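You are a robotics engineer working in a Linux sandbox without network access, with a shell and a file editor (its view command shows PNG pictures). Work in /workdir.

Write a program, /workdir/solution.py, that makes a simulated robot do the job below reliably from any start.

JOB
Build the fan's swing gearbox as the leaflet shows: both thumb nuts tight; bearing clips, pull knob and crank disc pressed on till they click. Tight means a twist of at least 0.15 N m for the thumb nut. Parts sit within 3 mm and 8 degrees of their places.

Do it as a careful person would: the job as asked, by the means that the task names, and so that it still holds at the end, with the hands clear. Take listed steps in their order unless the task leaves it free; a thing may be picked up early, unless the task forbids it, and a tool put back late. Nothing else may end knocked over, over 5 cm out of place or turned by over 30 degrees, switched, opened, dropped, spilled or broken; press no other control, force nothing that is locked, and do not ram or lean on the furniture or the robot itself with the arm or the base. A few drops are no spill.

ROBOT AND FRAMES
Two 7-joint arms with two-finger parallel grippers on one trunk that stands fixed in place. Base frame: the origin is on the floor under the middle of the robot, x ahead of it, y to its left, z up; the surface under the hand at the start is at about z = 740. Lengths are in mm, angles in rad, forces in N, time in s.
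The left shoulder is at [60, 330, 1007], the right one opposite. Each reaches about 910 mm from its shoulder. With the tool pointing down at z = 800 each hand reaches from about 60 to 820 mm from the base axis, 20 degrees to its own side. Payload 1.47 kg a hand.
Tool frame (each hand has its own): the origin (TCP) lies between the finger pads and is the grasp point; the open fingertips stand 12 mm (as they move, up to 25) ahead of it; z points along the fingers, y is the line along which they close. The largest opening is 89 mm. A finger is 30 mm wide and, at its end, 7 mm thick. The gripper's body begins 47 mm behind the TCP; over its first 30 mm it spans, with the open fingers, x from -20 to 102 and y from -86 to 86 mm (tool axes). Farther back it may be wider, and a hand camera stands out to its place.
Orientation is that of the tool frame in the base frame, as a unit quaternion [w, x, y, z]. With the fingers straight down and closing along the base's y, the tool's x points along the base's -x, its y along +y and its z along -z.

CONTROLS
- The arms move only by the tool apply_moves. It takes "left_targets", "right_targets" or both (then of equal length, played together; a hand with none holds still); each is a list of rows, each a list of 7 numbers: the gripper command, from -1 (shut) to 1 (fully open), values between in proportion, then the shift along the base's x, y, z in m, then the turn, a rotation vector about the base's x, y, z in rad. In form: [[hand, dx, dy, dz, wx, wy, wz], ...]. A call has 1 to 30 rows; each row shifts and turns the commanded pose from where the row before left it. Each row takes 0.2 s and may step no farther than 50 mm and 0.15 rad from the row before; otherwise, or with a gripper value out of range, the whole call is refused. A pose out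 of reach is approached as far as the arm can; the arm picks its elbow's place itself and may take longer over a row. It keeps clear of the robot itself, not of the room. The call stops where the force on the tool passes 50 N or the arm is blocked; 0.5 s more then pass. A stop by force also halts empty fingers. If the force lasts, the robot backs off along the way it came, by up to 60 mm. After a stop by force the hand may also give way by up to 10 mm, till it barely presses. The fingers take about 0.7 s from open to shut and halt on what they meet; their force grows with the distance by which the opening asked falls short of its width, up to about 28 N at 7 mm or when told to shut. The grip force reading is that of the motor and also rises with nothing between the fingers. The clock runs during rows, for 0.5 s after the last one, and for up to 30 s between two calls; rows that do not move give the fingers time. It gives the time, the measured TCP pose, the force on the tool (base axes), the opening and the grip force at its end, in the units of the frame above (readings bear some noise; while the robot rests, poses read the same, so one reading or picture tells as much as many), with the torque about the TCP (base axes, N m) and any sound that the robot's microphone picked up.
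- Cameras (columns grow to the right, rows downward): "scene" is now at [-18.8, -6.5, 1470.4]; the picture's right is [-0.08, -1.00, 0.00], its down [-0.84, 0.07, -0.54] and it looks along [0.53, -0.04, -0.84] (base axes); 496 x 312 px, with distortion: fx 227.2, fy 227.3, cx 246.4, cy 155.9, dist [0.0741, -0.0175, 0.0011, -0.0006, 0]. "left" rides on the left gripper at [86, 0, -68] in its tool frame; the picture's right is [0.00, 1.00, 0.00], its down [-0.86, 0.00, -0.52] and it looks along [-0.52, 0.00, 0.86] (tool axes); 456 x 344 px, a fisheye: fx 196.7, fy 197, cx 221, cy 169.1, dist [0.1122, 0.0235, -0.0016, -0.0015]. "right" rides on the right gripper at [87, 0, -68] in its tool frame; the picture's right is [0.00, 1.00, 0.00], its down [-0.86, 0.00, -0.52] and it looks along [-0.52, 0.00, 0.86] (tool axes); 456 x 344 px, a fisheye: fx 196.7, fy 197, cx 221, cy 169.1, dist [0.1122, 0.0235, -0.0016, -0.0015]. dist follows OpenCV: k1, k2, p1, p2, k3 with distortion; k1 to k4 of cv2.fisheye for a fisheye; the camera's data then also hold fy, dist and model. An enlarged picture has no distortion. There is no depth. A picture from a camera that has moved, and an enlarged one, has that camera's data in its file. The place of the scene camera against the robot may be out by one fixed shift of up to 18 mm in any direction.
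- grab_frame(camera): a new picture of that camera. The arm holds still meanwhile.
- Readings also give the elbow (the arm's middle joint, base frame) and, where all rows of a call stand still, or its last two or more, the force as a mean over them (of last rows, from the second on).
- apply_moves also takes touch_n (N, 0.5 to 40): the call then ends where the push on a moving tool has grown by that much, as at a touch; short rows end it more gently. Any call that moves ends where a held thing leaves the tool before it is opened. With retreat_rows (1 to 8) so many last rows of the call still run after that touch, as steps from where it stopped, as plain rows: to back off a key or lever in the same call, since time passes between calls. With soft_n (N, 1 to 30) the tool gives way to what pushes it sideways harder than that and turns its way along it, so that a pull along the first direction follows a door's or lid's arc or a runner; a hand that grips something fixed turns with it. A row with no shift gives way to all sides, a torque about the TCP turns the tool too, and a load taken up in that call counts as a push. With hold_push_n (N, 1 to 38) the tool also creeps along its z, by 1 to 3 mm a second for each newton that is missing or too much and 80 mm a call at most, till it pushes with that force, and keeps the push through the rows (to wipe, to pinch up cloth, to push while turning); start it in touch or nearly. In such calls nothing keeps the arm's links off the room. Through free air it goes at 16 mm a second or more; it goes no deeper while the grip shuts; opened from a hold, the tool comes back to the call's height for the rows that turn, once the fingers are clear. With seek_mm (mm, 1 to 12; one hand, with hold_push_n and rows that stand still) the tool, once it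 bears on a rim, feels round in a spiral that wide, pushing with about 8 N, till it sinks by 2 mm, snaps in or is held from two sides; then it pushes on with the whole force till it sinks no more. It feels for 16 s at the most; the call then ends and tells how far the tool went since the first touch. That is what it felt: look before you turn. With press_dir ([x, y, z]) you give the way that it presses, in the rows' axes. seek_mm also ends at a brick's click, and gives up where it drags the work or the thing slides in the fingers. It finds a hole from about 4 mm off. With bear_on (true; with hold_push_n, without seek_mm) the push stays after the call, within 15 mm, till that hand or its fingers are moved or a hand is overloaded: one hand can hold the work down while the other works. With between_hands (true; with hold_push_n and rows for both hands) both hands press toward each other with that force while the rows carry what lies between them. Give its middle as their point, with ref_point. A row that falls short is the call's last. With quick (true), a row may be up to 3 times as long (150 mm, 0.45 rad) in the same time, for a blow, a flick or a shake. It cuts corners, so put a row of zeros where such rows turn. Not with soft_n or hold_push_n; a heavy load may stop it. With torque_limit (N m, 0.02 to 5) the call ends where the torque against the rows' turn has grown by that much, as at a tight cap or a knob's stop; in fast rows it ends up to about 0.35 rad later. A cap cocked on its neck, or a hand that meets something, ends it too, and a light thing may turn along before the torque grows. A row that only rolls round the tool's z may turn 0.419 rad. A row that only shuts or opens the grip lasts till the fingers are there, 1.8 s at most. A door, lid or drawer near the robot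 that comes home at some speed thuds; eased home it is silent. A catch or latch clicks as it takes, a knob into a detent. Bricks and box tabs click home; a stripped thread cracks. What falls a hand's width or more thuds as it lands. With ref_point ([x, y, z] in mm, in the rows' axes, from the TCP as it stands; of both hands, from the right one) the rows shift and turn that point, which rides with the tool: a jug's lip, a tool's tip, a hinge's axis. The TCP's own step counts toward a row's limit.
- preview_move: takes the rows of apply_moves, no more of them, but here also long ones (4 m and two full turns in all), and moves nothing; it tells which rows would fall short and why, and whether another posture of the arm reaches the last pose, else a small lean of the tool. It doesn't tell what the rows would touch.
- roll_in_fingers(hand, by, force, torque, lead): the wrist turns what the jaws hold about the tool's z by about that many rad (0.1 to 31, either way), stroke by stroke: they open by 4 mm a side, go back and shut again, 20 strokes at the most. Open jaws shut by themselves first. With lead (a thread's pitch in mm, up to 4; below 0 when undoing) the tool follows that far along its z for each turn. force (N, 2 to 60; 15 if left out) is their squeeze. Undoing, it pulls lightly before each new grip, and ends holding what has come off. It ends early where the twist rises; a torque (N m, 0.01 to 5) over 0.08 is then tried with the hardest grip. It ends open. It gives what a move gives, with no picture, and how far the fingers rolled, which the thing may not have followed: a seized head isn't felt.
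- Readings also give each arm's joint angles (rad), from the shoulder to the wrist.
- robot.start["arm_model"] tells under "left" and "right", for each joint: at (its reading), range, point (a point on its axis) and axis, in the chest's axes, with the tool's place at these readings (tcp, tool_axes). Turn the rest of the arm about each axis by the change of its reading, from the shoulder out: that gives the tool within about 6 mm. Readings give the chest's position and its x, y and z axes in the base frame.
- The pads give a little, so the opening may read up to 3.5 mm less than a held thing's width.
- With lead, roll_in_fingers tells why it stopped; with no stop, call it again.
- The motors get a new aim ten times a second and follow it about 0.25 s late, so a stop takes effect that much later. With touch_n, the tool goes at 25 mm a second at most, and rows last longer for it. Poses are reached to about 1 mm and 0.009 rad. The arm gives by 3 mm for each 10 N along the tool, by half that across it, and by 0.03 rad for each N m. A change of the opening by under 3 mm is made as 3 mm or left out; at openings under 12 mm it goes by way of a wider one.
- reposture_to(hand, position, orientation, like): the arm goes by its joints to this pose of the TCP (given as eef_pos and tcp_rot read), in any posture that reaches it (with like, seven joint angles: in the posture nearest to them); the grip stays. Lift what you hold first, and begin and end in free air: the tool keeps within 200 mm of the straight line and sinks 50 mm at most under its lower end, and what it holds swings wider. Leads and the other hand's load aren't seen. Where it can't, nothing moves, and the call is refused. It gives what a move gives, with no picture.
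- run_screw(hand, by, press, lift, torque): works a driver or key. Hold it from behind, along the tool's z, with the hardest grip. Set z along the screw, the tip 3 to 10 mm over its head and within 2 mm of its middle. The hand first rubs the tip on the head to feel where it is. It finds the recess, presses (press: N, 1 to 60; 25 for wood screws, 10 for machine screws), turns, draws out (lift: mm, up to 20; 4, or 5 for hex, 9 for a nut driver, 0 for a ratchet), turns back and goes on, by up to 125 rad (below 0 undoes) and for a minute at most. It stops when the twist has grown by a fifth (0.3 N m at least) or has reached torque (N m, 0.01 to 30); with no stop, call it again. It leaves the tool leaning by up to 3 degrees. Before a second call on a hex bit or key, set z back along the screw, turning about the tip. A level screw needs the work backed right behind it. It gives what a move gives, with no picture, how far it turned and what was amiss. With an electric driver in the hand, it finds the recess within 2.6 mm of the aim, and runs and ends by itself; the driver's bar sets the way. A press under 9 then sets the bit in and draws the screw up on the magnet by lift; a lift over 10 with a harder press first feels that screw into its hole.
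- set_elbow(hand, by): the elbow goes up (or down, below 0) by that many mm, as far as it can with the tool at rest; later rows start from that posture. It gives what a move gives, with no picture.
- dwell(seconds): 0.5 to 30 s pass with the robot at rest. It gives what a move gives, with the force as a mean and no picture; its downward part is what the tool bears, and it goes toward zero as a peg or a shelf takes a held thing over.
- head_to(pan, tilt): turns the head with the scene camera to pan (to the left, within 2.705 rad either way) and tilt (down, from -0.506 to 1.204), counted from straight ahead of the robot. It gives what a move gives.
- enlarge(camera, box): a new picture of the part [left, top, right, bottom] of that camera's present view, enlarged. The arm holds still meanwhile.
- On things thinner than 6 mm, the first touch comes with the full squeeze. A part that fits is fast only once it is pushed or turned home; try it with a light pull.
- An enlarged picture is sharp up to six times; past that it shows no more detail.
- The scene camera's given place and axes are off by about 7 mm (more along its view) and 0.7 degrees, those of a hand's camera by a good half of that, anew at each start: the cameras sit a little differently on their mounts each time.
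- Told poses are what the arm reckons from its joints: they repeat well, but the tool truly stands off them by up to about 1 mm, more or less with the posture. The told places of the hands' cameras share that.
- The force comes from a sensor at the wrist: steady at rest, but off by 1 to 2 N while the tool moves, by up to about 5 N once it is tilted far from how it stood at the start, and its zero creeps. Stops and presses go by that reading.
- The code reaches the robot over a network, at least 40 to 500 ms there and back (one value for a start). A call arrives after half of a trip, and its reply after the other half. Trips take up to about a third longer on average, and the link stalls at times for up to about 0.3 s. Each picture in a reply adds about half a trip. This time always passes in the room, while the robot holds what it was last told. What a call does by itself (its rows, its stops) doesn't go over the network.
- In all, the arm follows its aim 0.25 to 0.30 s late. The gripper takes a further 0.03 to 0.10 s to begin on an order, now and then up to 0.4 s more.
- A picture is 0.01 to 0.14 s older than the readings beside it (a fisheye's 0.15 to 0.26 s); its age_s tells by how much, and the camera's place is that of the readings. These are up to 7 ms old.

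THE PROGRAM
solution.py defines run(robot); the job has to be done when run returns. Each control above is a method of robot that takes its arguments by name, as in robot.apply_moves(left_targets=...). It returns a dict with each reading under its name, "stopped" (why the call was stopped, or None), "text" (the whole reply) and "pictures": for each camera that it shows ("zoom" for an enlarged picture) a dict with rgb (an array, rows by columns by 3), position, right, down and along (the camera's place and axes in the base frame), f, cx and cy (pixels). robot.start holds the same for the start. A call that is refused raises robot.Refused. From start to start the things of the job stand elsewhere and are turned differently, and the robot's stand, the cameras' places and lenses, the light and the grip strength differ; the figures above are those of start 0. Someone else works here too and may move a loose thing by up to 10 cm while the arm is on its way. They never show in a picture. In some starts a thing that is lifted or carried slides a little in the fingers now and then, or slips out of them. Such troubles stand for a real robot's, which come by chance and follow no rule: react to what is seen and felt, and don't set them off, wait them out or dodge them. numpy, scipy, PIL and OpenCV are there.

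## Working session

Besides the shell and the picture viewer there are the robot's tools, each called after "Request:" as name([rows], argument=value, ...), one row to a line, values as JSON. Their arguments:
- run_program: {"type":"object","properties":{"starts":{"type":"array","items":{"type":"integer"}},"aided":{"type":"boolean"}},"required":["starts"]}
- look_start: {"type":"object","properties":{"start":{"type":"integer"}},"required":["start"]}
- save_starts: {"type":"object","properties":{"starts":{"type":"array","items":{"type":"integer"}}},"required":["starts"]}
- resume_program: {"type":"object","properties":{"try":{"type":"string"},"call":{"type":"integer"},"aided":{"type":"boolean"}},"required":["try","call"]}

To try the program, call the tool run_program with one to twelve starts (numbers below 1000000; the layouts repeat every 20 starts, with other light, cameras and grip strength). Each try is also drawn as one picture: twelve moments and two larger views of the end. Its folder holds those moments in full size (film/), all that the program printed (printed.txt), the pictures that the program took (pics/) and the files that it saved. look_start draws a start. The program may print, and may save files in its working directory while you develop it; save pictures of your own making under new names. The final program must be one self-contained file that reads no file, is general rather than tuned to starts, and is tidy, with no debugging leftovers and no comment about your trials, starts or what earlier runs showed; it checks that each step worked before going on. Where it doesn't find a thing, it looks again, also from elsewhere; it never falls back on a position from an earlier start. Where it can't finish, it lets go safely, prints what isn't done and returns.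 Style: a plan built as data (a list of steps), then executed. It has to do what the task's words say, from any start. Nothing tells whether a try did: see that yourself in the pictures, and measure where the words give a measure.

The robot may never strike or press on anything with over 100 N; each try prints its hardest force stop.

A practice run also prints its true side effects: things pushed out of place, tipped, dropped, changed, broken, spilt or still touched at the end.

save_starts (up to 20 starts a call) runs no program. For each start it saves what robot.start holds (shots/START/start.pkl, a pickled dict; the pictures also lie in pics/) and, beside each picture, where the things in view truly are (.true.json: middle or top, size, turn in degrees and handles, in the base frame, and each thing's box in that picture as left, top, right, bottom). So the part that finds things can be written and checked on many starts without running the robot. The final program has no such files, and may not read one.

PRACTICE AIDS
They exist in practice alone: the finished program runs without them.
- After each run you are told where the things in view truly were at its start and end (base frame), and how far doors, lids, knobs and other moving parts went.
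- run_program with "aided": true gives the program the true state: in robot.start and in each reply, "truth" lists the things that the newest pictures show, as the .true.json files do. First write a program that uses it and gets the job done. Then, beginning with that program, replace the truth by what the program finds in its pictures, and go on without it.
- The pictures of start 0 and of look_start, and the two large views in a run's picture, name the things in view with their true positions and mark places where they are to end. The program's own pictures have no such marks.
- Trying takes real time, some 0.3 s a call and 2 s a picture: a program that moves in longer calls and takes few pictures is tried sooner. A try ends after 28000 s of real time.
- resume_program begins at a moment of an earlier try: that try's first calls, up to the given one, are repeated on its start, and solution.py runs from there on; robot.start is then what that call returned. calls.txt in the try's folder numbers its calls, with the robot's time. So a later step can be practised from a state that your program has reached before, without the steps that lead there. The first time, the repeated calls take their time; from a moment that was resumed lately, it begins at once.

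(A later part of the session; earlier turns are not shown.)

```bash
cd /workdir; cat src/a_base.py src/b_kin.py src/c_shape.py src/d_parts.py
```

```text
"""Builds the fan's swing gearbox as its leaflet shows.

The job is the list PLAN at the end of this file. For each step the part is found with the
hand cameras, stood upright if need be, gripped, measured in the fingers, put in its seat by
touch, and checked. Lengths are in mm, forces in N, angles in rad; poses are 4 x 4 matrices.
"""
import copy
import itertools
from dataclasses import dataclass, replace
from functools import cached_property, lru_cache

import cv2
import numpy as np
from scipy.optimize import least_squares
from scipy.spatial.transform import Rotation

DEG = np.pi / 180
X, Y, Z = np.eye(3)


class Setback(Exception):
    """One attempt at a step went wrong; the step may be tried again."""


class CannotFinish(Exception):
    """The job cannot go on."""


# ---------------------------------------------------------------- geometry

def turn(vector):
    """The pose that only turns, by a rotation vector."""
    pose = np.eye(4)
    pose[:3, :3] = cv2.Rodrigues(np.asarray(vector, float))[0]
    return pose


def shift(vector):
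    """The pose that only shifts."""
    pose = np.eye(4)
    pose[:3, 3] = vector
    return pose


def inverse(pose):
    back = np.eye(4)
    back[:3, :3] = pose[:3, :3].T
    back[:3, 3] = -pose[:3, 3] @ pose[:3, :3]
    return back


def carry(pose, points):
    """Points of a pose's own frame, in the frame that the pose is given in."""
    return np.asarray(points, float) @ pose[:3, :3].T + pose[:3, 3]


def rotvec(pose):
    return Rotation.from_matrix(pose[:3, :3]).as_rotvec()


def norm(vectors):
    return np.sqrt(np.square(vectors).sum(-1))


def unit(vectors):
    return vectors / (norm(vectors)[..., None] + 1e-12)


def wrap(angle):
    return (angle + np.pi) % (2 * np.pi) - np.pi


def heading(vector):
    return np.arctan2(vector[1], vector[0])


def angle_between(a, b):
    return np.arctan2(norm(np.cross(a, b)), np.dot(a, b))


def swing(a, b):
    """The smallest turn that brings direction a to direction b."""
    axis = np.cross(a, b)
    if norm(axis) < 1e-6:
        axis = np.cross(a, np.eye(3)[np.argmin(np.abs(a))])
    return turn(unit(axis) * angle_between(a, b))


def with_point_at(pose, point, place):
    """The pose shifted so that a point of its own frame comes to a place."""
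    return shift(np.asarray(place, float) - carry(pose, point)) @ pose


def attitude(yaw, tilt=0.0):
    """The tool pointing down. At yaw 0 its camera is on the robot's side; tilt raises the camera."""
    return turn(Z * yaw) @ turn(Y * (np.pi + tilt))


def yaw_of(tool):
    return heading(np.cross(tool[:3, 1], Z))


def tilt_of(tool):
    return np.arctan2(tool[..., 2, 0], -tool[..., 2, 2])


def upright(tool, z):
    """The tool pointing straight down, moved to a height."""
    return shift([*tool[:2, 3], z]) @ attitude(yaw_of(tool))


def grid(half, step):
    """Offsets that fill a box of the given half sizes."""
    return np.stack(np.meshgrid(*[np.arange(-(h // step), h // step + 1) * step for h in half]), -1).reshape(-1, 3)


SPINS = np.array([turn(Z * 15 * DEG * k) for k in range(24)])


# ---------------------------------------------------------------- the arms' reach
# Written for the right arm; the left one is its mirror image.

SHOULDER = np.array([60.0, -330.0, 1007.0])
UPPER_ARM = np.array([52.5, 0.0, 293.0])
FOREARM = np.array([-77.5, 0.0, 342.5])
WRIST_TO_TOOL = np.array([-76.0, 0.0, 247.0])
WRIST_ROLLS = np.tile(np.linspace(-2.9, 2.9, 150), 2)
MIRROR = {"right": np.eye(4), "left": np.diag([1.0, -1.0, 1.0, 1.0])}


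def about(axis, angles):
    """One rotation matrix for each angle, about axis 1 (y) or 2 (z)."""
    a, b = (axis + 1) % 3, (axis + 2) % 3
    out = np.zeros((len(angles), 3, 3))
    out[:, axis, axis] = 1
    out[:, a, a] = out[:, b, b] = np.cos(angles)
    out[:, b, a] = np.sin(angles)
    out[:, a, b] = -np.sin(angles)
    return out


def strains(pose):
    """For each of WRIST_ROLLS, how strained the arm is with its tool in a pose (inf where it cannot be)."""
    q7 = WRIST_ROLLS
    flipped = np.arange(len(q7)) >= len(q7) / 2
    hand = pose[:3, :3] @ about(2, np.pi - q7)
    reach = pose[:3, 3] - hand @ WRIST_TO_TOOL - SHOULDER
    a, b = norm(UPPER_ARM), norm(FOREARM)
    bend = (norm(reach) ** 2 - a * a - b * b) / (2 * a * b)
    q4 = np.arccos(np.clip(bend, -1, 1)) + angle_between(UPPER_ARM, FOREARM)
    back4 = -(about(1, -q4) @ UPPER_ARM + FOREARM)
    back6 = -np.einsum("nij,ni->nj", hand, reach)
    sine = -back6[:, 1] / back4[:, 0]
    q5 = np.arcsin(np.clip(sine, -1, 1))
    q5 = wrap(np.where(flipped, np.pi - q5, q5))
    q6 = wrap(np.arctan2(np.cos(q5) * back4[:, 0], back4[:, 2]) - np.arctan2(back6[:, 0], back6[:, 2]))
    elbow = hand @ about(1, -q6) @ about(2, -q5) @ about(1, -q4) @ UPPER_ARM
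    outward = unit(np.cross(reach, Z))
    swivel = np.arctan2((elbow * outward).sum(1), (elbow * np.cross(outward, unit(reach))).sum(1))
    slack = np.c_[q4 - 0.55, 3.159 - q4, q6 + 1.658, 3.054 - np.abs(q7)]
    near_head = np.maximum(elbow[:, 1] - 0.3 * elbow[:, 0] - 120, 0) / 25
    strain = 2 * swivel ** 2 + 0.15 * q5 ** 2 + 8 * np.square(np.maximum(0.45 - slack, 0)).sum(1) + near_head ** 2
    untwisted = np.abs(q5) < min(0.6 + 2.6 * angle_between(pose[:3, 2], -Z), 2.4)
    wrist_ahead = reach[:, :2] @ unit((pose[:3, 3] - SHOULDER)[:2]) > 90
    valid = ((np.abs(bend) < 1) & (np.abs(sine) < 1) & (slack.min(1) > 0.08) & wrist_ahead
             & (np.abs(swivel) < 0.8) & untwisted & (reach[:, 2] + SHOULDER[2] > pose[2, 3] + 100))
    across_trunk = max(pose[1, 3] - min(100, pose[0, 3] - 250), 0) / 100
    return np.where(valid, strain + across_trunk ** 2, np.inf)


def levelled(tool, shoulder):
    """The tool pointing straight down at its height, drawn in or out to where the arm can hold it so."""
    out = (tool[:3, 3] - shoulder) * [1, 1, 0]
    return shift(unit(out) * np.clip(norm(out), 230, 670) - out) @ upright(tool, tool[2, 3])


def posture(side, pose):
    """The strain of the easiest posture for a tool pose, and its last joint's angle.

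    The tool gets there from higher up, where it is tilted; the wrist stays on the side where it was before that.
    """
    pose = MIRROR[side] @ pose @ MIRROR[side]
    above = shift(Z * max(850 - pose[2, 3], 0)) @ pose
    level = strains(levelled(above, SHOULDER))
    before = WRIST_ROLLS[level.argmin()]
    steep = tilt_of(pose) > 35 * DEG
    same_side = (WRIST_ROLLS * before > 0) & (abs(before) > 0.65) if steep else np.abs(WRIST_ROLLS - before) < 1.5
    high, low = np.where(same_side, [strains(above), strains(pose)], np.inf)
    return max(level.min(), high.min(), low.min()) * (1 + steep), WRIST_ROLLS[low.argmin()]


# ---------------------------------------------------------------- solid shapes

def strokes(start, end, spacing, soft=False):
    """A straight edge cut into pieces: rows of a piece's middle, its extent, and whether it looks soft."""
    count = 1 + int(norm(end - start) / spacing)
    middles = start + (np.arange(count)[:, None] + 0.5) / count * (end - start)
    return np.c_[middles, 0 * middles + (end - start) / count, np.full(count, soft)]


def arc_strokes(centre, radius, spacing, soft=False, first=0.0, span=2 * np.pi):
    """The same for a level arc."""
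    count = 1 + int(span * max(radius / spacing, 2.5))
    angles = first + (np.arange(count) + 0.5) * span / count
    out = np.c_[np.cos(angles), np.sin(angles), 0 * angles] * radius
    return np.c_[centre + out, np.cross(Z, out) * span / count, np.full(count, soft)]


class Lathe:
    """A solid of revolution about its z axis; outer and bore are lists of (z, radius), toothed one of radii."""

    def __init__(self, outer, bore=(), toothed=(), pose=np.eye(4), spacing=1.2):
        self.bore = np.array(bore, float).reshape(-1, 2)
        self.walls = [(z0, r0, z1, r1) for (z0, r0), (z1, r1) in zip(outer, outer[1:]) if z1 > z0]
        self.toothed = toothed
        self.pose = pose
        self.spacing = spacing
        rings = [*outer, *bore * (3 if toothed else 1)]
        self.rims = np.vstack([arc_strokes(Z * z, r - 0.5, 2 * spacing, True) if r in toothed
                               else arc_strokes(Z * z, r, spacing) for z, r in rings])
        self.hulls = [np.r_[arc_strokes(Z * z0, r0, 3), arc_strokes(Z * z1, r1, 3)][:, :3]
                      for z0, r0, z1, r1 in self.walls]

    def distance(self, points):
        """Roughly the signed distance of points from the surface."""
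        radius, z = np.hypot(points[..., 0], points[..., 1]), points[..., 2]
        nearest = np.inf
        for z0, r0, z1, r1 in self.walls:
            wall = np.interp(z, (z0, z1), (r0, r1)) if r0 != r1 else r0 - 0.5 * (r0 in self.toothed)
            nearest = np.minimum(nearest, corner_distance(radius - wall, np.maximum(z0 - z, z - z1)))
        if len(self.bore):
            nearest = np.maximum(nearest, np.interp(z, *self.bore.T, left=-9, right=-9) - radius)
        return nearest

    def edges(self, eye):
        """The rims, and the outline as seen from the eye, as strokes."""
        found = [self.rims]
        for z0, r0, z1, r1 in self.walls:
            cosine = (r0 + (r1 - r0) * (eye[2] - z0) / (z1 - z0)) / (norm(eye[:2]) + 1e-9)
            for sign in (-1, 1) if abs(cosine) < 1 and z1 - z0 > 1.5 else ():
                angle = heading(eye) + sign * np.arccos(cosine)
                out = np.array([np.cos(angle), np.sin(angle), 0])
                found.append(strokes(out * r0 + Z * z0, out * r1 + Z * z1, self.spacing, r0 in self.toothed))
        return np.vstack(found)


class Slab:
    """A box between the given x, y and z limits; its edges along z may be rounded, and it may be a mere wall."""

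    QUADRANTS = np.array([[1, 1, 0], [-1, 1, 0], [-1, -1, 0], [1, -1, 0]])

    def __init__(self, xs, ys, zs, corner=0.0, wall=None, pose=np.eye(4), spacing=2.5):
        limits = np.array([xs, ys, zs], float)
        self.middle = limits.mean(1)
        self.half = np.ptp(limits, axis=1) / 2
        self.corner = corner
        self.wall = wall
        self.pose = pose
        self.spacing = spacing
        self.centres = self.middle + self.QUADRANTS * (self.half - corner)
        self.rise = Z * self.half[2]
        rims = []
        for rise, radius in itertools.product((-self.rise, self.rise), (corner, corner - wall) if wall else (corner,)):
            for k, out in enumerate(np.array([X, Y, -X, -Y]) * radius):
                rims.append(strokes(self.centres[k - 1] + rise + out, self.centres[k] + rise + out, spacing))
                if radius:
                    rims.append(arc_strokes(self.centres[k] + rise, radius, spacing, False, k * np.pi / 2, np.pi / 2))
        self.rims = np.vstack(rims)
        self.hulls = [np.r_[self.rims[:, :3], self.centres - self.rise, self.centres + self.rise]]

    def distance(self, points):
        q = np.abs(points - self.middle) - self.half
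        side = corner_distance(q[..., 0] + self.corner, q[..., 1] + self.corner) - self.corner
        return corner_distance(np.maximum(side, -side - self.wall) if self.wall else side, q[..., 2])

    def edges(self, eye):
        found = [self.rims]
        for centre, quadrant in zip(self.centres, self.QUADRANTS):
            across = unit(np.array([centre[1] - eye[1], eye[0] - centre[0], 0]))
            if not self.corner or np.prod((across * quadrant)[:2]) >= 0:
                middle = centre + self.corner * np.abs(across) * quadrant
                found.append(strokes(middle - self.rise, middle + self.rise, self.spacing))
        return np.vstack(found)


def corner_distance(a, b):
    """The signed distance from a solid bounded by two square faces, from those to the faces."""
    return np.hypot(np.maximum(a, 0), np.maximum(b, 0)) + np.minimum(np.maximum(a, b), 0)


class Shape:
    """A union of solids."""

    RAY_STEPS = np.r_[np.arange(0.4, 4, 0.6), np.arange(4, 150, 1.7)]

    def __init__(self, *solids):
        self.solids = solids
        self.hulls = [carry(s.pose, hull) for s in solids for hull in s.hulls]
        self.points = np.vstack(self.hulls)
        self.box = np.array([self.points.min(0), self.points.max(0)])
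        self.middle = self.box.mean(0)
        self.reach = norm(self.points - self.middle).max()
        self.bounds = []
        for solid in solids:
            points = carry(solid.pose, np.vstack(solid.hulls))
            self.bounds.append(((points.min(0) + points.max(0)) / 2, np.ptp(points, axis=0) / 2))

    @cached_property
    def core(self):
        """Points that fill the shape."""
        points = self.middle + grid(np.ptp(self.points, axis=0) / 2, self.reach ** 0.5 / 2.2)
        return points[self.distance(points, 0) < 0]

    def distance(self, points, limit):
        """The signed distance of points from the shape, counted no further than the limit."""
        nearest = np.full(points.shape[:-1], float(limit))
        for solid, (middle, half) in zip(self.solids, self.bounds):
            near = (np.abs(points - middle) < half + limit).all(-1)
            if near.any():
                nearest[near] = np.minimum(nearest[near], solid.distance(carry(inverse(solid.pose), points[near])))
        return nearest

    def edges(self, eye):
        found = [(solid.pose, solid.edges(carry(inverse(solid.pose), eye))) for solid in self.solids]
        return np.vstack([np.hstack([carry(pose, rows[:, :3]), rows[:, 3:6] @ pose[:3, :3].T, rows[:, 6:]])
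                          for pose, rows in found])

    def hides(self, points, eye):
        """Which of the points the shape hides from the eye."""
        rays = unit(eye - points) + 1e-9
        crossings = (self.box[:, None] - points) / rays
        entry = np.maximum(crossings.min(0).max(1), 0)
        inside = crossings.max(0).min(1) - entry
        ray, step = np.nonzero(self.RAY_STEPS < inside[:, None])
        probes = points[ray] + rays[ray] * (entry[ray] + self.RAY_STEPS[step])[:, None]
        return np.bincount(ray[self.distance(probes, 0) < -0.06], minlength=len(points)) > 0


# ---------------------------------------------------------------- the parts, the bench and the gripper

TABLE_Z = 740.0
BOARD_Z = 748.0
BOARD_HALF = np.array([175.0, 390.0])
FULL_OPENING = 88.8

# Places along the case, from its middle; the worm's end is the negative one.
WORM_X, CLUTCH_X, IDLER_X, CRANK_X, STUD_X = -46.43, -25.44, -1.68, 25.35, 70.95
BEARING_Y = 19.0
NUT_PITCH = 1.0
TIGHT = 0.15


class Grip:
    """Where a part is pinched: across the y axis of a frame in it, on a patch of its side."""

    def __init__(self, width, zs, half_x=0.0, frame=np.eye(4)):
        self.width = width
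        self.zs = zs
        self.half_x = half_x
        self.frame = frame


def endwise(length, half, zs=None):
    """The grip on both ends of a lying part, which serves to get it out of a tight place."""
    return Grip(length, zs or (-half, half), half, shift(Z * length / 2) @ turn(X * 90 * DEG))


@dataclass(eq=False)
class Kind:
    """A kind of part. Its z axis points up once it is fitted; ups are the axes that can point up at rest."""
    name: str
    colour: str
    shape: Shape
    grips: list = ()
    ups: tuple = (Z,)
    round_about: np.ndarray = None
    same_reversed: bool = True
    same_inverted: bool = False
    number: int = 1
    least_clarity: float = 0.78

    @property
    def grain(self):
        """The finest detail that counts while the part is searched for."""
        toothed = any(solid.rims[:, 6].any() for solid in self.shape.solids)
        return max(1.1 if toothed else 0.55, self.shape.reach / 40)

    @cached_property
    def symmetries(self):
        return [turn(Z * np.pi * a) @ with_point_at(turn(X * np.pi * b), self.shape.middle, self.shape.middle)
                for a in range(1 + self.same_reversed) for b in range(1 + self.same_inverted)]

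    def equivalents(self, pose):
        """Poses that cannot be told from the given one."""
        if self.round_about is not Z:
            return pose @ np.array(self.symmetries)
        return pose @ np.concatenate([end @ SPINS for end in self.symmetries[:1 + self.same_inverted]])

    def lean(self, pose):
        """How far the part is from standing as it will when fitted."""
        return np.arccos(np.clip(abs(pose[2, 2]) if self.same_inverted else pose[2, 2], -1, 1))

    def misfit(self, poses, other):
        """The angle between poses of the part and another one, as far as its symmetry lets it matter."""
        turns = [np.swapaxes(poses[..., :3, :3], -1, -2) @ (other @ same)[:3, :3] for same in self.symmetries]
        if self.round_about is None:
            cosines = (np.trace(turns, axis1=-2, axis2=-1) - 1) / 2
        else:
            cosines = turns @ self.round_about @ self.round_about
        return np.arccos(np.clip(cosines.max(0), -1, 1))


def bore(height):
    return [(0, 3.85), (0.6, 3.2), (height - 0.6, 3.2), (height, 3.85)]


def stepped(*steps):
    """The outline of stacked cylinders, each given as (top, radius)."""
    feet = [0] + [top for top, _ in steps]
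    return [point for foot, (top, radius) in zip(feet, steps) for point in ((foot, radius), (top, radius))]


def gear(*steps):
    return Shape(Lathe(stepped(*steps), [(0, 3.2), (steps[-1][0], 3.2)], [r for _, r in steps if r > 7]))


def axle(length):
    return Shape(Lathe([(0, 2), (1, 3), (length - 1, 3), (length, 2)]))


def mirrored(outline):
    return [(-z, radius) for z, radius in outline[::-1]] + outline


CASE = Kind("gear case", "grey", Shape(
    Slab((-80, 80), (-29.55, 29.55), (0, 6.1), 6),
    Slab((-61, 61), (-29.55, 29.55), (6.1, 14), 6, wall=3.15),
    *[Lathe([(6.1, 6.45), (36.7, 6.45), (36.7, 2.96), (52, 2.96), (53, 1.8)], pose=shift(X * x))
      for x in (-STUD_X, STUD_X)],
    *[Lathe([(6.1, 6.3), (9.67, 6.3)], [(6.1, 3.2), (9, 3.2), (9.67, 3.9)], pose=shift(X * x))
      for x in (CLUTCH_X, IDLER_X, CRANK_X)],
    *[Slab((a * 3.48, a * 5.85), (b * 15.6, b * 22.4), (6.1, 18.75), pose=shift(X * WORM_X))
      for a in (-1, 1) for b in (-1, 1)]), same_reversed=False, least_clarity=0.6)
WORM = Kind("steel worm", "grey", Shape(Lathe(
    mirrored([(11.5, 5), (11.5, 4.1), (14, 4.1), (14, 3), (22.9, 3), (23.5, 2.4)]),
    toothed=[5], pose=turn(X * 90 * DEG))),
    [Grip(47, (-2, 2), 2), Grip(10, (-0.5, 0.5), 8, turn(Z * 90 * DEG))], round_about=Y, least_clarity=0.54)
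CLIP = Kind("bearing clip", "brass", Shape(
    Slab((-4.35, 4.35), (-9.1, 9.1), (4.5, 11.7), spacing=1.2),
    *[Slab((-4.35, 4.35), (a * 6.5, a * 9.15), (0, 4.5), spacing=1.2) for a in (-1, 1)]),
    [Grip(18.6, (2, 11.8), 4.5), Grip(9, (4.5, 11.8), 6, turn(Z * 90 * DEG)), endwise(11.9, 4.3, (6.5, 9.1))],
    (Z, X, -Z, Y), number=2)
STEEL_AXLE = Kind("long steel axle", "grey", axle(54), [Grip(6, (36, 53)), Grip(6, (22, 32)), endwise(54, 1.8)], (Z, X), Z,
                  same_inverted=True, number=2, least_clarity=0.62)
BRASS_AXLE = Kind("short brass axle", "brass", axle(34), [Grip(6, (20, 33)), endwise(34, 1.8)], (Z, X), Z,
                  same_inverted=True)
WHEEL = Kind("white worm wheel", "white", gear((8, 15.6), (17, 7.2)),
             [Grip(31.2, (0, 8))], (Z, X, -Z), Z, least_clarity=0.72)
DOUBLE_GEAR = Kind("yellow double gear", "yellow", gear((8.8, 6.5), (15.8, 16.6), (23.8, 7.2)),
                   [Grip(33.2, (8.8, 15.8))], (Z, X, -Z), Z)
SPACER = Kind("gear spacer", "black", Shape(Lathe(stepped((16.8, 6.5)), bore(16.8))),
              [Grip(13, (6, 16.8)), endwise(16.8, 4.5)], (Z, X), Z, same_inverted=True, least_clarity=0.95)
RED_GEAR = Kind("large red gear", "red", gear((8, 19.5)), [Grip(39.2, (0, 8))], (Z, X), Z, same_inverted=True)
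SLEEVE = Kind("clutch sleeve", "green", Shape(Lathe(stepped((9, 8)), bore(9))),
              [Grip(16, (0, 9)), endwise(9, 5.5)], (Z, X), Z, same_inverted=True)
COVER = Kind("gear cover", "white", Shape(
    Slab((-80, 80), (-29.5, 29.5), (22.7, 26.7), 6),
    Slab((-61, 61), (-29.5, 29.5), (0, 24), 6, wall=3),
    *[Lathe([(26.69, r), (26.7, r)], pose=shift(X * x))
      for x, r in ((-STUD_X, 3.35), (CLUTCH_X, 3.6), (CRANK_X, 3.6), (STUD_X, 3.35))]),
    [Grip(59, (10, 26.7), 10)], (Z, -Z), least_clarity=0.95)
NUT = Kind("thumb nut", "brass", Shape(Lathe(stepped((3.8, 6.5), (12.8, 10.65)), bore(12.8))),
           [Grip(22, (3.8, 12.8)), endwise(12.8, 4.5)], (Z, X, -Z), Z, number=2)
KNOB = Kind("pull knob", "white", Shape(Lathe(
    [(0, 6.5), (15.3, 6.5), (15.3, 8.5), (17.4, 10.5), (26.4, 10.5), (28.9, 8)], [(0, 3.85), (0.6, 3.2), (15, 3.2)])),
    [Grip(21, (17.4, 26.4)), endwise(28.9, 4.5)], (Z, X, -Z), Z)
CRANK = Kind("crank disc", "black", Shape(
    Lathe(stepped((9.8, 16)), bore(9.8)), Lathe([(9.8, 2.5), (17, 2.5), (17.8, 1.7)], pose=shift(X * 11))),
    [Grip(32, (0, 9.8), 0, spin) for spin in SPINS], (Z, X, Y, -X, -Y, -Z), same_reversed=False)
KINDS = [COVER, RED_GEAR, DOUBLE_GEAR, WHEEL, CRANK, KNOB, NUT, SLEEVE, CLIP, BRASS_AXLE, STEEL_AXLE, WORM, SPACER]

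RACK_HOLES = [(110, y, 25) for y in (171, 215, 259)]
BOARD = Kind("work board", "blue", Shape(Slab((-175, 175), (-390, 390), (-8, 0), spacing=15)))
FIXTURES = Kind("board's rack, rests and pegs", "wood", Shape(
    Slab((99, 121), (155, 275), (0, 10), 3),
    *[Slab((x - 3, x + 3), (143, 157), (0, 17)) for x in (-109, -71)],
    *[Lathe(stepped((11, 2.9)), pose=shift([x, y, 0])) for x, y in ((15, 225), (15, 295), (-10, -285))],
    Lathe(stepped((5, 9), (12, 2.8)), pose=shift([-100, -145, 0]))))
LEAFLET = Kind("leaflet", "white", Shape(Slab((0, 2), (-210, 210), (0, 282), pose=turn(Y * 20 * DEG), spacing=10)),
               same_reversed=False)


def tip_reach(opening):
    """How far the fingertips stand ahead of the TCP; the fingers swing on an arc."""
    return np.sqrt(55 ** 2 - (opening / 2 - 8.93) ** 2) - 30.04


@lru_cache(maxsize=200)
def finger_shape(opening):
    gap, tip = opening / 2, tip_reach(opening)
    layers = [(16.6, -0.4, -0.3, 7.2, 4.9), (8, 8.3, 7.2, 13.5, 0)]
    return Shape(Slab((-22, 24), (-55, 55), (-100, -44)),
                 *[Slab((-half, half), (tip - 50, tip - back), (side * (gap + inner), side * (gap + outer)),
                        corner, pose=turn(X * 90 * DEG))
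                   for half, back, inner, outer, corner in layers for side in (-1, 1)])


@lru_cache(maxsize=200)
def hand_balls(opening):
    """The hand and wrist as rows of x, y, z and radius in the tool frame; the fingers are points."""
    gap, tip = opening / 2, tip_reach(opening)
    rim = [(x, 0) for x in (1.8, 5.4, 8.4, 10.9)] + [(13.4, 0.65), (15.15, 2.45)]
    rim += [(15.8, back) for back in (4.9, 9, 13, 18, 23, 28, 33, 39)]
    quarter = [(x, gap + out, tip - back, 0) for x, back in rim for out in (0.5, 3.7, 6.93)]
    quarter += [(x, gap + out, tip - back, 0) for x in (2.7, 8)
                for out, back in ((10, 4.2), (13.1, 8.3), (13.1, 14), (13.1, 20), (13.1, 26), (13.1, 32))]
    quarter += [(8, gap + 10, tip - 45, 9), (8, gap + 22, tip - 56, 9), (8, gap + 33, -40, 10), (8, gap + 42, -48, 10),
                (2, 10, -64, 22), (2, 32, -64, 22), (2, 30, -88, 24)]
    balls = [(a * x, b * y, z, r) for x, y, z, r in quarter for a in (-1, 1) for b in (-1, 1)]
    balls += [(0, 0, z, 40) for z in range(-120, -290, -30)]
    balls += [(-38, 0, -98, 24), (0, -45, -162, 14), (90, 0, -82, 21), (65, 0, -102, 15), (48, 0, -115, 15)]
    return np.array(balls, float)
```

```bash
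cd /workdir; cat src/e_vision.py
```

```text
# ---------------------------------------------------------------- seeing

@dataclass(eq=False)
class Thing:
    """A part, or anything else that has a shape, where it was last seen."""
    kind: Kind
    pose: np.ndarray

    @property
    def middle(self):
        return carry(self.pose, self.kind.shape.middle)

    @property
    def points(self):
        return carry(self.pose, self.kind.shape.points)

    @property
    def lowest(self):
        return self.points[:, 2].min()

    @property
    def afloat(self):
        """The height of its lowest point over the board or the table, whichever is nearer."""
        return min((self.lowest - z for z in (TABLE_Z, BOARD_Z)), key=abs)

    def moved(self, by):
        return Thing(self.kind, by @ self.pose)

    def turned(self, by):
        """The thing turned about its middle."""
        return self.moved(with_point_at(by, self.middle, self.middle))

    def set_at(self, place):
        """The thing with its middle over a place, and its lowest point level with it."""
        return self.moved(shift(place - np.r_[self.middle[:2], self.lowest]))

    def distance(self, points, limit):
        return self.kind.shape.distance(carry(inverse(self.pose), points), limit)

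    def hides(self, points, eye):
        back = inverse(self.pose)
        return self.kind.shape.hides(carry(back, points), carry(back, eye))


BOARD_BLUE = np.array([0.79, 1.0, 1.23])
FAINT_EDGE = 0.03
TOOTH_BLUR = 1.1


def ramp(values, zero, one):
    return np.clip((values - zero) / (one - zero), 0, 1)


def likeness(rgb, colour):
    """How well each pixel fits a colour, from 0 to 1."""
    red, green, blue = np.moveaxis(np.log(rgb + 6), -1, 0)
    warmth, lime, light = red - blue, green - (red + blue) / 2, rgb[..., 1]
    neutral = ramp(warmth, -0.26, -0.12) * ramp(warmth, 0.44, 0.3) * ramp(np.abs(lime), 0.2, 0.1)
    yellow = ramp(lime, 0.11, 0.2) * ramp(warmth, 0.1, 0.4)
    return {
        "blue": lambda: ramp(warmth, -0.1, -0.22) * ramp(light, 20, 40),
        "green": lambda: ramp(lime - 0.4 * np.maximum(warmth, 0), 0.12, 0.3),
        "red": lambda: ramp(lime, -0.05, -0.18) * ramp(warmth, 0.1, 0.4),
        "yellow": lambda: yellow,
        "brass": lambda: np.maximum(yellow, 0.7 * ramp(light, 225, 250)),
        "white": lambda: neutral * ramp(light, 40, 110),
        "grey": lambda: neutral * ramp(light, 25, 55),
        "black": lambda: np.maximum(neutral * ramp(light, 150, 100), ramp(light, 45, 25)),
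    }[colour]()


def sample(image, pixels):
    """The image's values at a two-dimensional array of pixel positions; zero outside."""
    return cv2.remap(image, pixels.astype(np.float32), None, cv2.INTER_LINEAR)


def edge_tensor(rgb, blur):
    """For each pixel its squared relative contrast, as a vector at twice the gradient's angle and as a number."""
    smooth = cv2.GaussianBlur(rgb, (0, 0), blur)
    dx, dy = cv2.Sobel(smooth, -1, 1, 0), cv2.Sobel(smooth, -1, 0, 1)
    xx, xy, yy = [cv2.transform(product, np.ones((1, 3))) for product in (dx * dx, dx * dy, dy * dy)]
    light = cv2.GaussianBlur(smooth[..., 1], (0, 0), 3 * blur) + 50
    return np.dstack([xx - yy, 2 * xy, xx + yy]) * ((blur ** 2 + 1) / 64 / light[..., None] ** 2)


def doubled(normals):
    return np.c_[normals[:, 0] ** 2 - normals[:, 1] ** 2, 2 * normals[:, 0] * normals[:, 1]]


def camera_pose(picture):
    return shift(picture["position"]) @ turn(rotvec(np.column_stack([picture[k] for k in ("right", "down", "along")])))


class View:
    """A picture without distortion, the pose of the camera that took it, and the things that may block its sight."""

    def __init__(self, picture, correction=np.eye(4), gains=1.0, screens=()):
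        self.rgb = (picture["rgb"] * gains).astype(np.float32)
        self.focal = picture["f"]
        self.centre = np.array([picture["cx"], picture["cy"]])
        self.size = np.array(self.rgb.shape[1::-1])
        self.pose = camera_pose(picture) @ correction
        self.eye = self.pose[:3, 3]
        self.screens = list(screens)
        self.emphasis = (1, 1)
        self.maps = {}

    def project(self, points):
        local = (points - self.eye) @ self.pose[:3, :3]
        return self.centre + self.focal * local[..., :2] / np.maximum(local[..., 2:], 1)

    def on_level(self, pixels, z):
        """Where the rays of pixels come to a height."""
        rays = (pixels - self.centre) / self.focal @ self.pose[:3, :2].T + self.pose[:3, 2]
        return self.eye + rays * (z - self.eye[2]) / np.minimum(rays[..., 2:], -1e-3)

    def scale(self, point):
        """Pixels for each mm at a point."""
        return self.focal / max((point - self.eye) @ self.pose[:3, 2], 30)

    def shows(self, points, margin=3):
        pixels = self.project(points)
        return ((pixels > margin) & (pixels < self.size - margin)).all(-1)

    def map(self, function, argument):
        """A function of the whole picture, worked out once."""
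        if (function, argument) not in self.maps:
            self.maps[function, argument] = function(self.rgb, argument)
        return self.maps[function, argument]

    def features(self, colour, zoom):
        """The picture shrunk by zoom, as edge directions and likeness to a colour."""
        smooth = cv2.GaussianBlur(np.dstack([self.rgb, self.map(likeness, colour)]), (0, 0), 0.45 / zoom)
        small = cv2.warpAffine(smooth, np.eye(2, 3) * zoom, (self.size * zoom).astype(int).tolist())
        tensor = edge_tensor(small[..., :3], 0.6)
        return np.dstack([tensor[..., :2] / (tensor[..., 2:] + (2 * FAINT_EDGE) ** 2), small[..., 3]])

    def silhouette(self, thing):
        body = np.zeros(self.size[::-1], np.uint8)
        for hull in thing.kind.shape.hulls:
            corners = np.clip(self.project(carry(thing.pose, hull)), -2000, 2000)
            cv2.fillConvexPoly(body, cv2.convexHull(np.round(corners).astype(np.int32)), 1)
        return body


class Outline:
    """Those edges of a thing that a view should show. On the silhouette the normals point outward."""

    def __init__(self, view, thing):
        self.view = view
        self.colour = thing.kind.colour
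        self.scale = view.scale(thing.middle)
        rows = thing.kind.shape.edges(carry(inverse(thing.pose), view.eye))
        points = carry(thing.pose, rows[:, :3])
        keep = np.flatnonzero(view.shows(points))
        for screen in [thing] + view.screens:
            keep = keep[~screen.hides(points[keep], view.eye)]
        self.points, self.soft = points[keep], rows[keep, 6] > 0
        self.pixels = view.project(self.points)
        along = view.project(self.points + 0.1 * rows[keep, 3:6] @ thing.pose[:3, :3].T) - self.pixels
        self.normals = unit(along[:, ::-1] * [-1, 1])
        self.lengths = 10 * norm(along) / self.scale * norm(self.normals * view.emphasis)
        self.outer = np.zeros(len(keep), bool)
        if len(keep):
            before, behind = self.across(view.silhouette(thing), np.outer(1.6 + 0.7 * self.scale * self.soft, [-1, 1])).T
            self.normals[behind > before] *= -1
            self.outer = behind != before

    def across(self, image, steps):
        return sample(image, self.pixels[:, None] + self.normals[:, None] * steps[..., None])

    def edges(self, reach):
        """The edges met along each normal within a reach in mm: their offsets, their strengths from 0 to 1,
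        and how far the part's colour ends at them."""
        stride = max(0.7, reach * self.scale / 25)
        steps = np.arange(-int(reach * self.scale / stride) - 3, int(reach * self.scale / stride) + 4) * stride
        tensor = self.across(self.view.map(edge_tensor, 1), steps)
        if self.soft.any():
            blurred = self.view.map(edge_tensor, max(1, round(TOOTH_BLUR * self.scale)))
            tensor[self.soft] = self.across(blurred, steps)[self.soft]
        along_normal = (tensor[..., :2] * doubled(self.normals)[:, None]).sum(2)
        contrast = np.sqrt(np.maximum(along_normal - 0.3 * tensor[..., 2], 0))
        before, at, after = contrast[:, :-2], contrast[:, 1:-1], contrast[:, 2:]
        peak = (at > before) & (at >= after)
        offsets = steps[1:-1] + peak * stride / 2 * (after - before) / np.maximum(2 * at - before - after, 1e-9)
        apart = 1 + self.scale * (0.5 + 0.7 * self.soft[:, None])
        inside, outside = [self.across(self.view.map(likeness, self.colour), offsets + side * apart) for side in (-1, 1)]
        return offsets / self.scale, peak * at ** 2 / (at ** 2 + FAINT_EDGE ** 2), inside - outside

    def slack(self):
        """How far an edge may lie off its stroke, in mm."""
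        return (0.2 + 0.7 / self.scale + 0.4 * self.soft)[:, None]


def evidence(thing, views):
    """The share of the thing's edges that the views show, that of its silhouette's colour, and the edges' length."""
    sums = np.array([0, 5.0, 0, 5.0])
    for outline in (Outline(view, thing) for view in views):
        if len(outline.points):
            offsets, strengths, contrast = outline.edges(1.5)
            met = (strengths * np.exp(-0.5 * (offsets / outline.slack()) ** 2)).max(1)
            rim = outline.lengths * outline.outer
            sums += met @ outline.lengths, outline.lengths.sum(), contrast[:, offsets.shape[1] // 2] @ rim, rim.sum()
    return sums[0] / sums[1], sums[2] / sums[3], sums[1]


def refine(thing, views, spread, reach, axes=np.eye(4)):
    """The thing moved so that its outline lies on the edges found within reach (mm) of it.

    spread is how far it may be expected to shift along the three axes, and to turn about them.
    """
    frame = with_point_at(axes, 0 * X, thing.middle)
    local = inverse(frame) @ thing.pose
    moved = np.zeros(6)
    for span in sorted({reach, max(reach / 2, 1), 1}, reverse=True):
        rows = []
        for outline in (Outline(view, thing) for view in views):
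            if len(outline.points):
                moves = outline.view.project(outline.points + 0.01 * frame[:3, :3].T[:, None]) - outline.pixels
                slopes = (moves * outline.normals).sum(2).T / (0.01 * outline.scale)
                slopes = np.c_[slopes, np.cross(carry(inverse(frame), outline.points), slopes)] * spread
                offsets, strengths, contrast = outline.edges(span + 0.3)
                strengths[outline.outer] *= 0.4 + 2 * np.maximum(contrast[outline.outer], 0)
                rows.append((slopes, offsets, strengths, outline.slack(), outline.lengths[:, None]))
        step = np.zeros(6)
        for blur in span * np.geomspace(0.5, 0.1, 5):
            matrix, pull = np.eye(6), -moved
            for slopes, offsets, strengths, slack, lengths in rows:
                misses = offsets - (slopes @ step)[:, None]
                shares = strengths * np.exp(-0.5 * misses ** 2 / (blur ** 2 + 0.6 * slack ** 2))
                shares *= 0.5 * lengths / ((shares.sum(1, keepdims=True) + 0.2) * slack ** 2)
                matrix += slopes.T * shares.sum(1) @ slopes
                pull += slopes.T @ (shares * offsets).sum(1)
            step = np.linalg.solve(matrix, pull)
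        moved += step
        frame = frame @ shift((step * spread)[:3]) @ turn((step * spread)[3:])
        thing = Thing(thing.kind, frame @ local)
    return thing


def stencil(outline, zoom):
    """Weights for the edge directions and the colour along an outline in its view shrunk by zoom, and their corner."""
    pixels = outline.pixels * zoom
    corner = np.floor(pixels.min(0)) - 3
    weights = np.zeros((*(pixels.max(0) - corner + 4).astype(int)[::-1], 3), np.float32)

    def add(layers, side, values):
        np.add.at(weights[..., layers], tuple(np.round(pixels - corner + side * outline.normals).astype(int).T[::-1]), values)
    add(slice(2), 0, doubled(outline.normals) * outline.lengths[:, None])
    add(2, -1.6, outline.lengths * outline.outer)
    add(2, 1.6, -outline.lengths * outline.outer)
    return weights, corner


def search(kind, views, poses, offsets, grain):
    """Scores each pose at the best of the offsets. Gives (score, thing) pairs, the best first."""
    middle = Thing(kind, poses[0]).middle
    layers = []
    for view in views:
        zoom = min(1.0, 1 / (grain * view.scale(middle)))
        shifts = np.round((view.project(middle + offsets) - view.project(middle)) * zoom).astype(int)
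        layers.append((view, zoom, view.features(kind.colour, zoom), shifts.min(0), shifts - shifts.min(0)))
    found = []
    for pose in poses:
        total, length = np.zeros(len(offsets)), 20
        for view, zoom, features, first, shifts in layers:
            outline = Outline(view, Thing(kind, pose))
            if len(outline.points):
                weights, corner = stencil(outline, zoom)
                size = (weights.shape[1::-1] + shifts.max(0)).tolist()
                window = cv2.warpAffine(features, np.c_[np.eye(2), -corner - first], size, flags=cv2.INTER_NEAREST)
                total += cv2.matchTemplate(window, weights, cv2.TM_CCORR)[shifts[:, 1], shifts[:, 0]]
                length += outline.lengths.sum()
        found.append((total.max() / length ** 0.5, Thing(kind, shift(offsets[total.argmax()]) @ pose)))
    return sorted(found, key=lambda pair: -pair[0])


@lru_cache(maxsize=None)
def stances(kind, leaning):
    """The ways a part can be turned when it lies flat, or, if leaning, at all."""
    spacing = 26 * DEG if leaning else min(18 * DEG, 4.5 / kind.shape.reach ** 0.9)
    ups = list(kind.ups)
    if leaning:
        ups += list(unit(grid((3, 3, 3), 1) + 1e-3))
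    kept = np.zeros((0, 4, 4))
    for up, yaw in itertools.product(ups, np.linspace(0, 2 * np.pi, 2 * int(np.pi / spacing), endpoint=False)):
        pose = turn(Z * yaw) @ swing(up, Z)
        if (kind.misfit(kept, pose) > 0.9 * spacing).all():
            kept = np.r_[kept, [pose]]
    return kept


def highest_scoring(pairs):
    return max(pairs, key=lambda pair: pair[0], default=(0, None))


def merit(thing, views):
    """How well the views bear a thing out: the more edges the better, where it is there at all."""
    edges, colour, length = evidence(thing, views)
    return (edges + 0.5 * colour - 0.4) * length ** 0.5


def borne_out(thing, views, strictness=1.0):
    edges, colour, length = evidence(thing, views)
    return (length > max(1.3 * thing.kind.shape.reach, 22) and colour > 0.25 * strictness
            and edges + 0.5 * colour > thing.kind.least_clarity * strictness)


def explained(thing, views, others):
    """Whether a fit mostly covers what known things of its colour already account for."""
    twins = [other for other in others if other.kind.colour == thing.kind.colour]
    return all(np.count_nonzero(body * sum(map(view.silhouette, twins))) > 0.5 * body.sum()
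               for view in views for body in [view.silhouette(thing)])


def grounded(thing, views, give):
    """The thing fitted again, its foot on the board or the table if it is that low; give is how far it may tip."""
    ray = thing.middle - views[0].eye
    low = thing.afloat < 4.5
    start = thing.moved(shift(-ray / ray[2] * thing.afloat * low))
    return refine(start, views, [2, 2, 0.02 if low else 2, give, give, 0.1], 1 + 2 * thing.kind.grain)


def settled(thing, views):
    """The ways to take a fit, each with its likelihood: as leaning, and as lying flat if it nearly does."""
    up = max((thing.pose[:3, :3] @ same[:3, :3] @ up for same in thing.kind.symmetries for up in thing.kind.ups),
             key=lambda axis: axis[2])
    if angle_between(up, Z) * thing.kind.shape.reach > 2:
        yield 0.85 - 0.08 * (thing.kind.lean(thing.pose) > 100 * DEG), squared_up(grounded(thing, views, 0.1))
    if angle_between(up, Z) < 13 * DEG:
        flat = grounded(thing.turned(swing(up, Z)), views, 0)
        if not 0.5 < abs(flat.afloat) < 4:
            yield 1 - 0.05 * (flat.kind.lean(flat.pose) > 0.1) - 0.08 * (flat.afloat > 1), flat


def squared_up(thing):
    """A round part turned about its own axis so that its x or z axis points up as far as it can."""
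    axis = thing.kind.round_about
    if axis is None or abs(thing.pose[2, :3] @ axis) > 0.9999:
        return thing
    up = thing.pose[2, :3]
    return Thing(thing.kind, thing.pose @ turn(Z * heading(up) if axis[2] else Y * np.arctan2(up[0], up[2])))


def lookalikes(thing):
    """Poses in which a part looks much the same: tipped a little about its top or its lower half, or spun."""
    upmost = np.abs(thing.pose[2, :3]).argmax()
    up = thing.pose[:3, upmost] * np.sign(thing.pose[2, upmost])
    top, low = thing.middle + np.outer([0.5, -0.2], up) * np.ptp(thing.kind.shape.box[:, upmost])
    turns = [(way * angle, pivot) for way in SPINS[::3, :3, 0] for angle in (0.08, 0.2) for pivot in (top, low)]
    turns += [(up * angle, top) for angle in np.arange(0, 360, 8) * DEG if thing.kind.round_about is None]
    return [thing.moved(with_point_at(turn(vector), pivot, pivot)) for vector, pivot in turns]


def locate(kind, views, place, radius, highest, possible):
    """The best possible fit of a loose part near a place, with its score; highest is how high its foot may be."""
    best = {}

    def try_from(starts, reach=3 * kind.grain):
        for start in starts:
            free = squared_up(refine(start, views, [3, 3, 3, 0.2, 0.2, 0.2], reach))
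            for odds, fit in [*settled(free, views), *settled(start, views)]:
                sort = odds < 0.86, round(kind.lean(fit.pose) / (90 * DEG) - 0.15)
                if possible(fit):
                    best[sort] = highest_scoring([best.get(sort, (0, None)), (odds * merit(fit, views), fit)])
        return highest_scoring(best.values())

    level = (TABLE_Z + highest) / 2
    small = kind.shape.reach < 40
    score, thing = 0, None
    for leaning, again in ((False, False), (False, True), (True, False))[:2 + small]:
        centre, span = (thing.middle, radius / 2) if again and thing else (place, radius)
        offsets = grid((span, span, highest - level + 2), 1.2 * kind.grain)
        poses = [Thing(kind, stance).set_at(np.r_[centre[:2], level]).pose for stance in stances(kind, leaning)]
        ranked = [start for _, start in search(kind, views, poses, offsets, kind.grain)]
        score, thing = try_from([*itertools.islice(filter(possible, ranked), 4)]
                                + [start for start in ranked if start.pose[2, 2] > 0.7][:3])
    tried = []
    for sort in list(best) * 3 if small else ():
        if best[sort][0] > max(0.65 * score, 3) and best[sort][1] not in tried:
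            tried.append(best[sort][1])
            score, thing = try_from(sorted(lookalikes(tried[-1]), key=lambda start: -merit(start, views))[:4], 1.5)
    return score, thing


def track(thing, views, radius, spread=(2, 2, 0, 0, 0, 0.1)):
    """A thing found again where it was or, if that fits clearly better, after a slide of up to radius."""
    stayed = refine(thing, views, spread, 2)
    grain = thing.kind.grain
    start = search(thing.kind, views, [thing.pose], grid((radius, radius, 0), grain / 1.5), grain)[0][1]
    if norm(start.middle - stayed.middle) < grain + 0.5:
        return stayed
    slid = refine(start, views, spread, 2.5 * grain)
    return slid if 0.82 * merit(slid, views) > merit(stayed, views) else stayed


def in_fingers(held, view, pads):
    """A held part fitted as it was or, if that fits clearly better, after a slide and a turn between the pads.

    One view cannot tell how far away the part is, so it is only moved across the line of sight.
    """
    view.emphasis = (0.15, 1)
    ray = (held.middle - view.eye) @ pads[:3, :3]
    axes = pads @ turn(Y * np.arctan2(ray[0], ray[2]))
    stayed = refine(held, [view], [0.5, 0.1, 0, 0, 0.002, 0], 1.5, axes)
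    poses = [pads @ turn(Y * pitch) @ inverse(pads) @ held.pose for pitch in np.arange(-30, 31, 3) * DEG]
    poses = [held.pose] + [pose for pose in poses if held.kind.misfit(pose, held.pose) > DEG]
    ranked = search(held.kind, [view], poses, np.outer(np.arange(-6, 14, 0.5), pads[:3, 2]), held.kind.grain)
    slid = [refine(start, [view], [1, 0.1, 0, 0, 0.05, 0], 1.5, axes) for _, start in ranked[:3]]
    return max([stayed] + slid, key=lambda fit: evidence(fit, [view])[0] + 0.17 * (fit is stayed))
```

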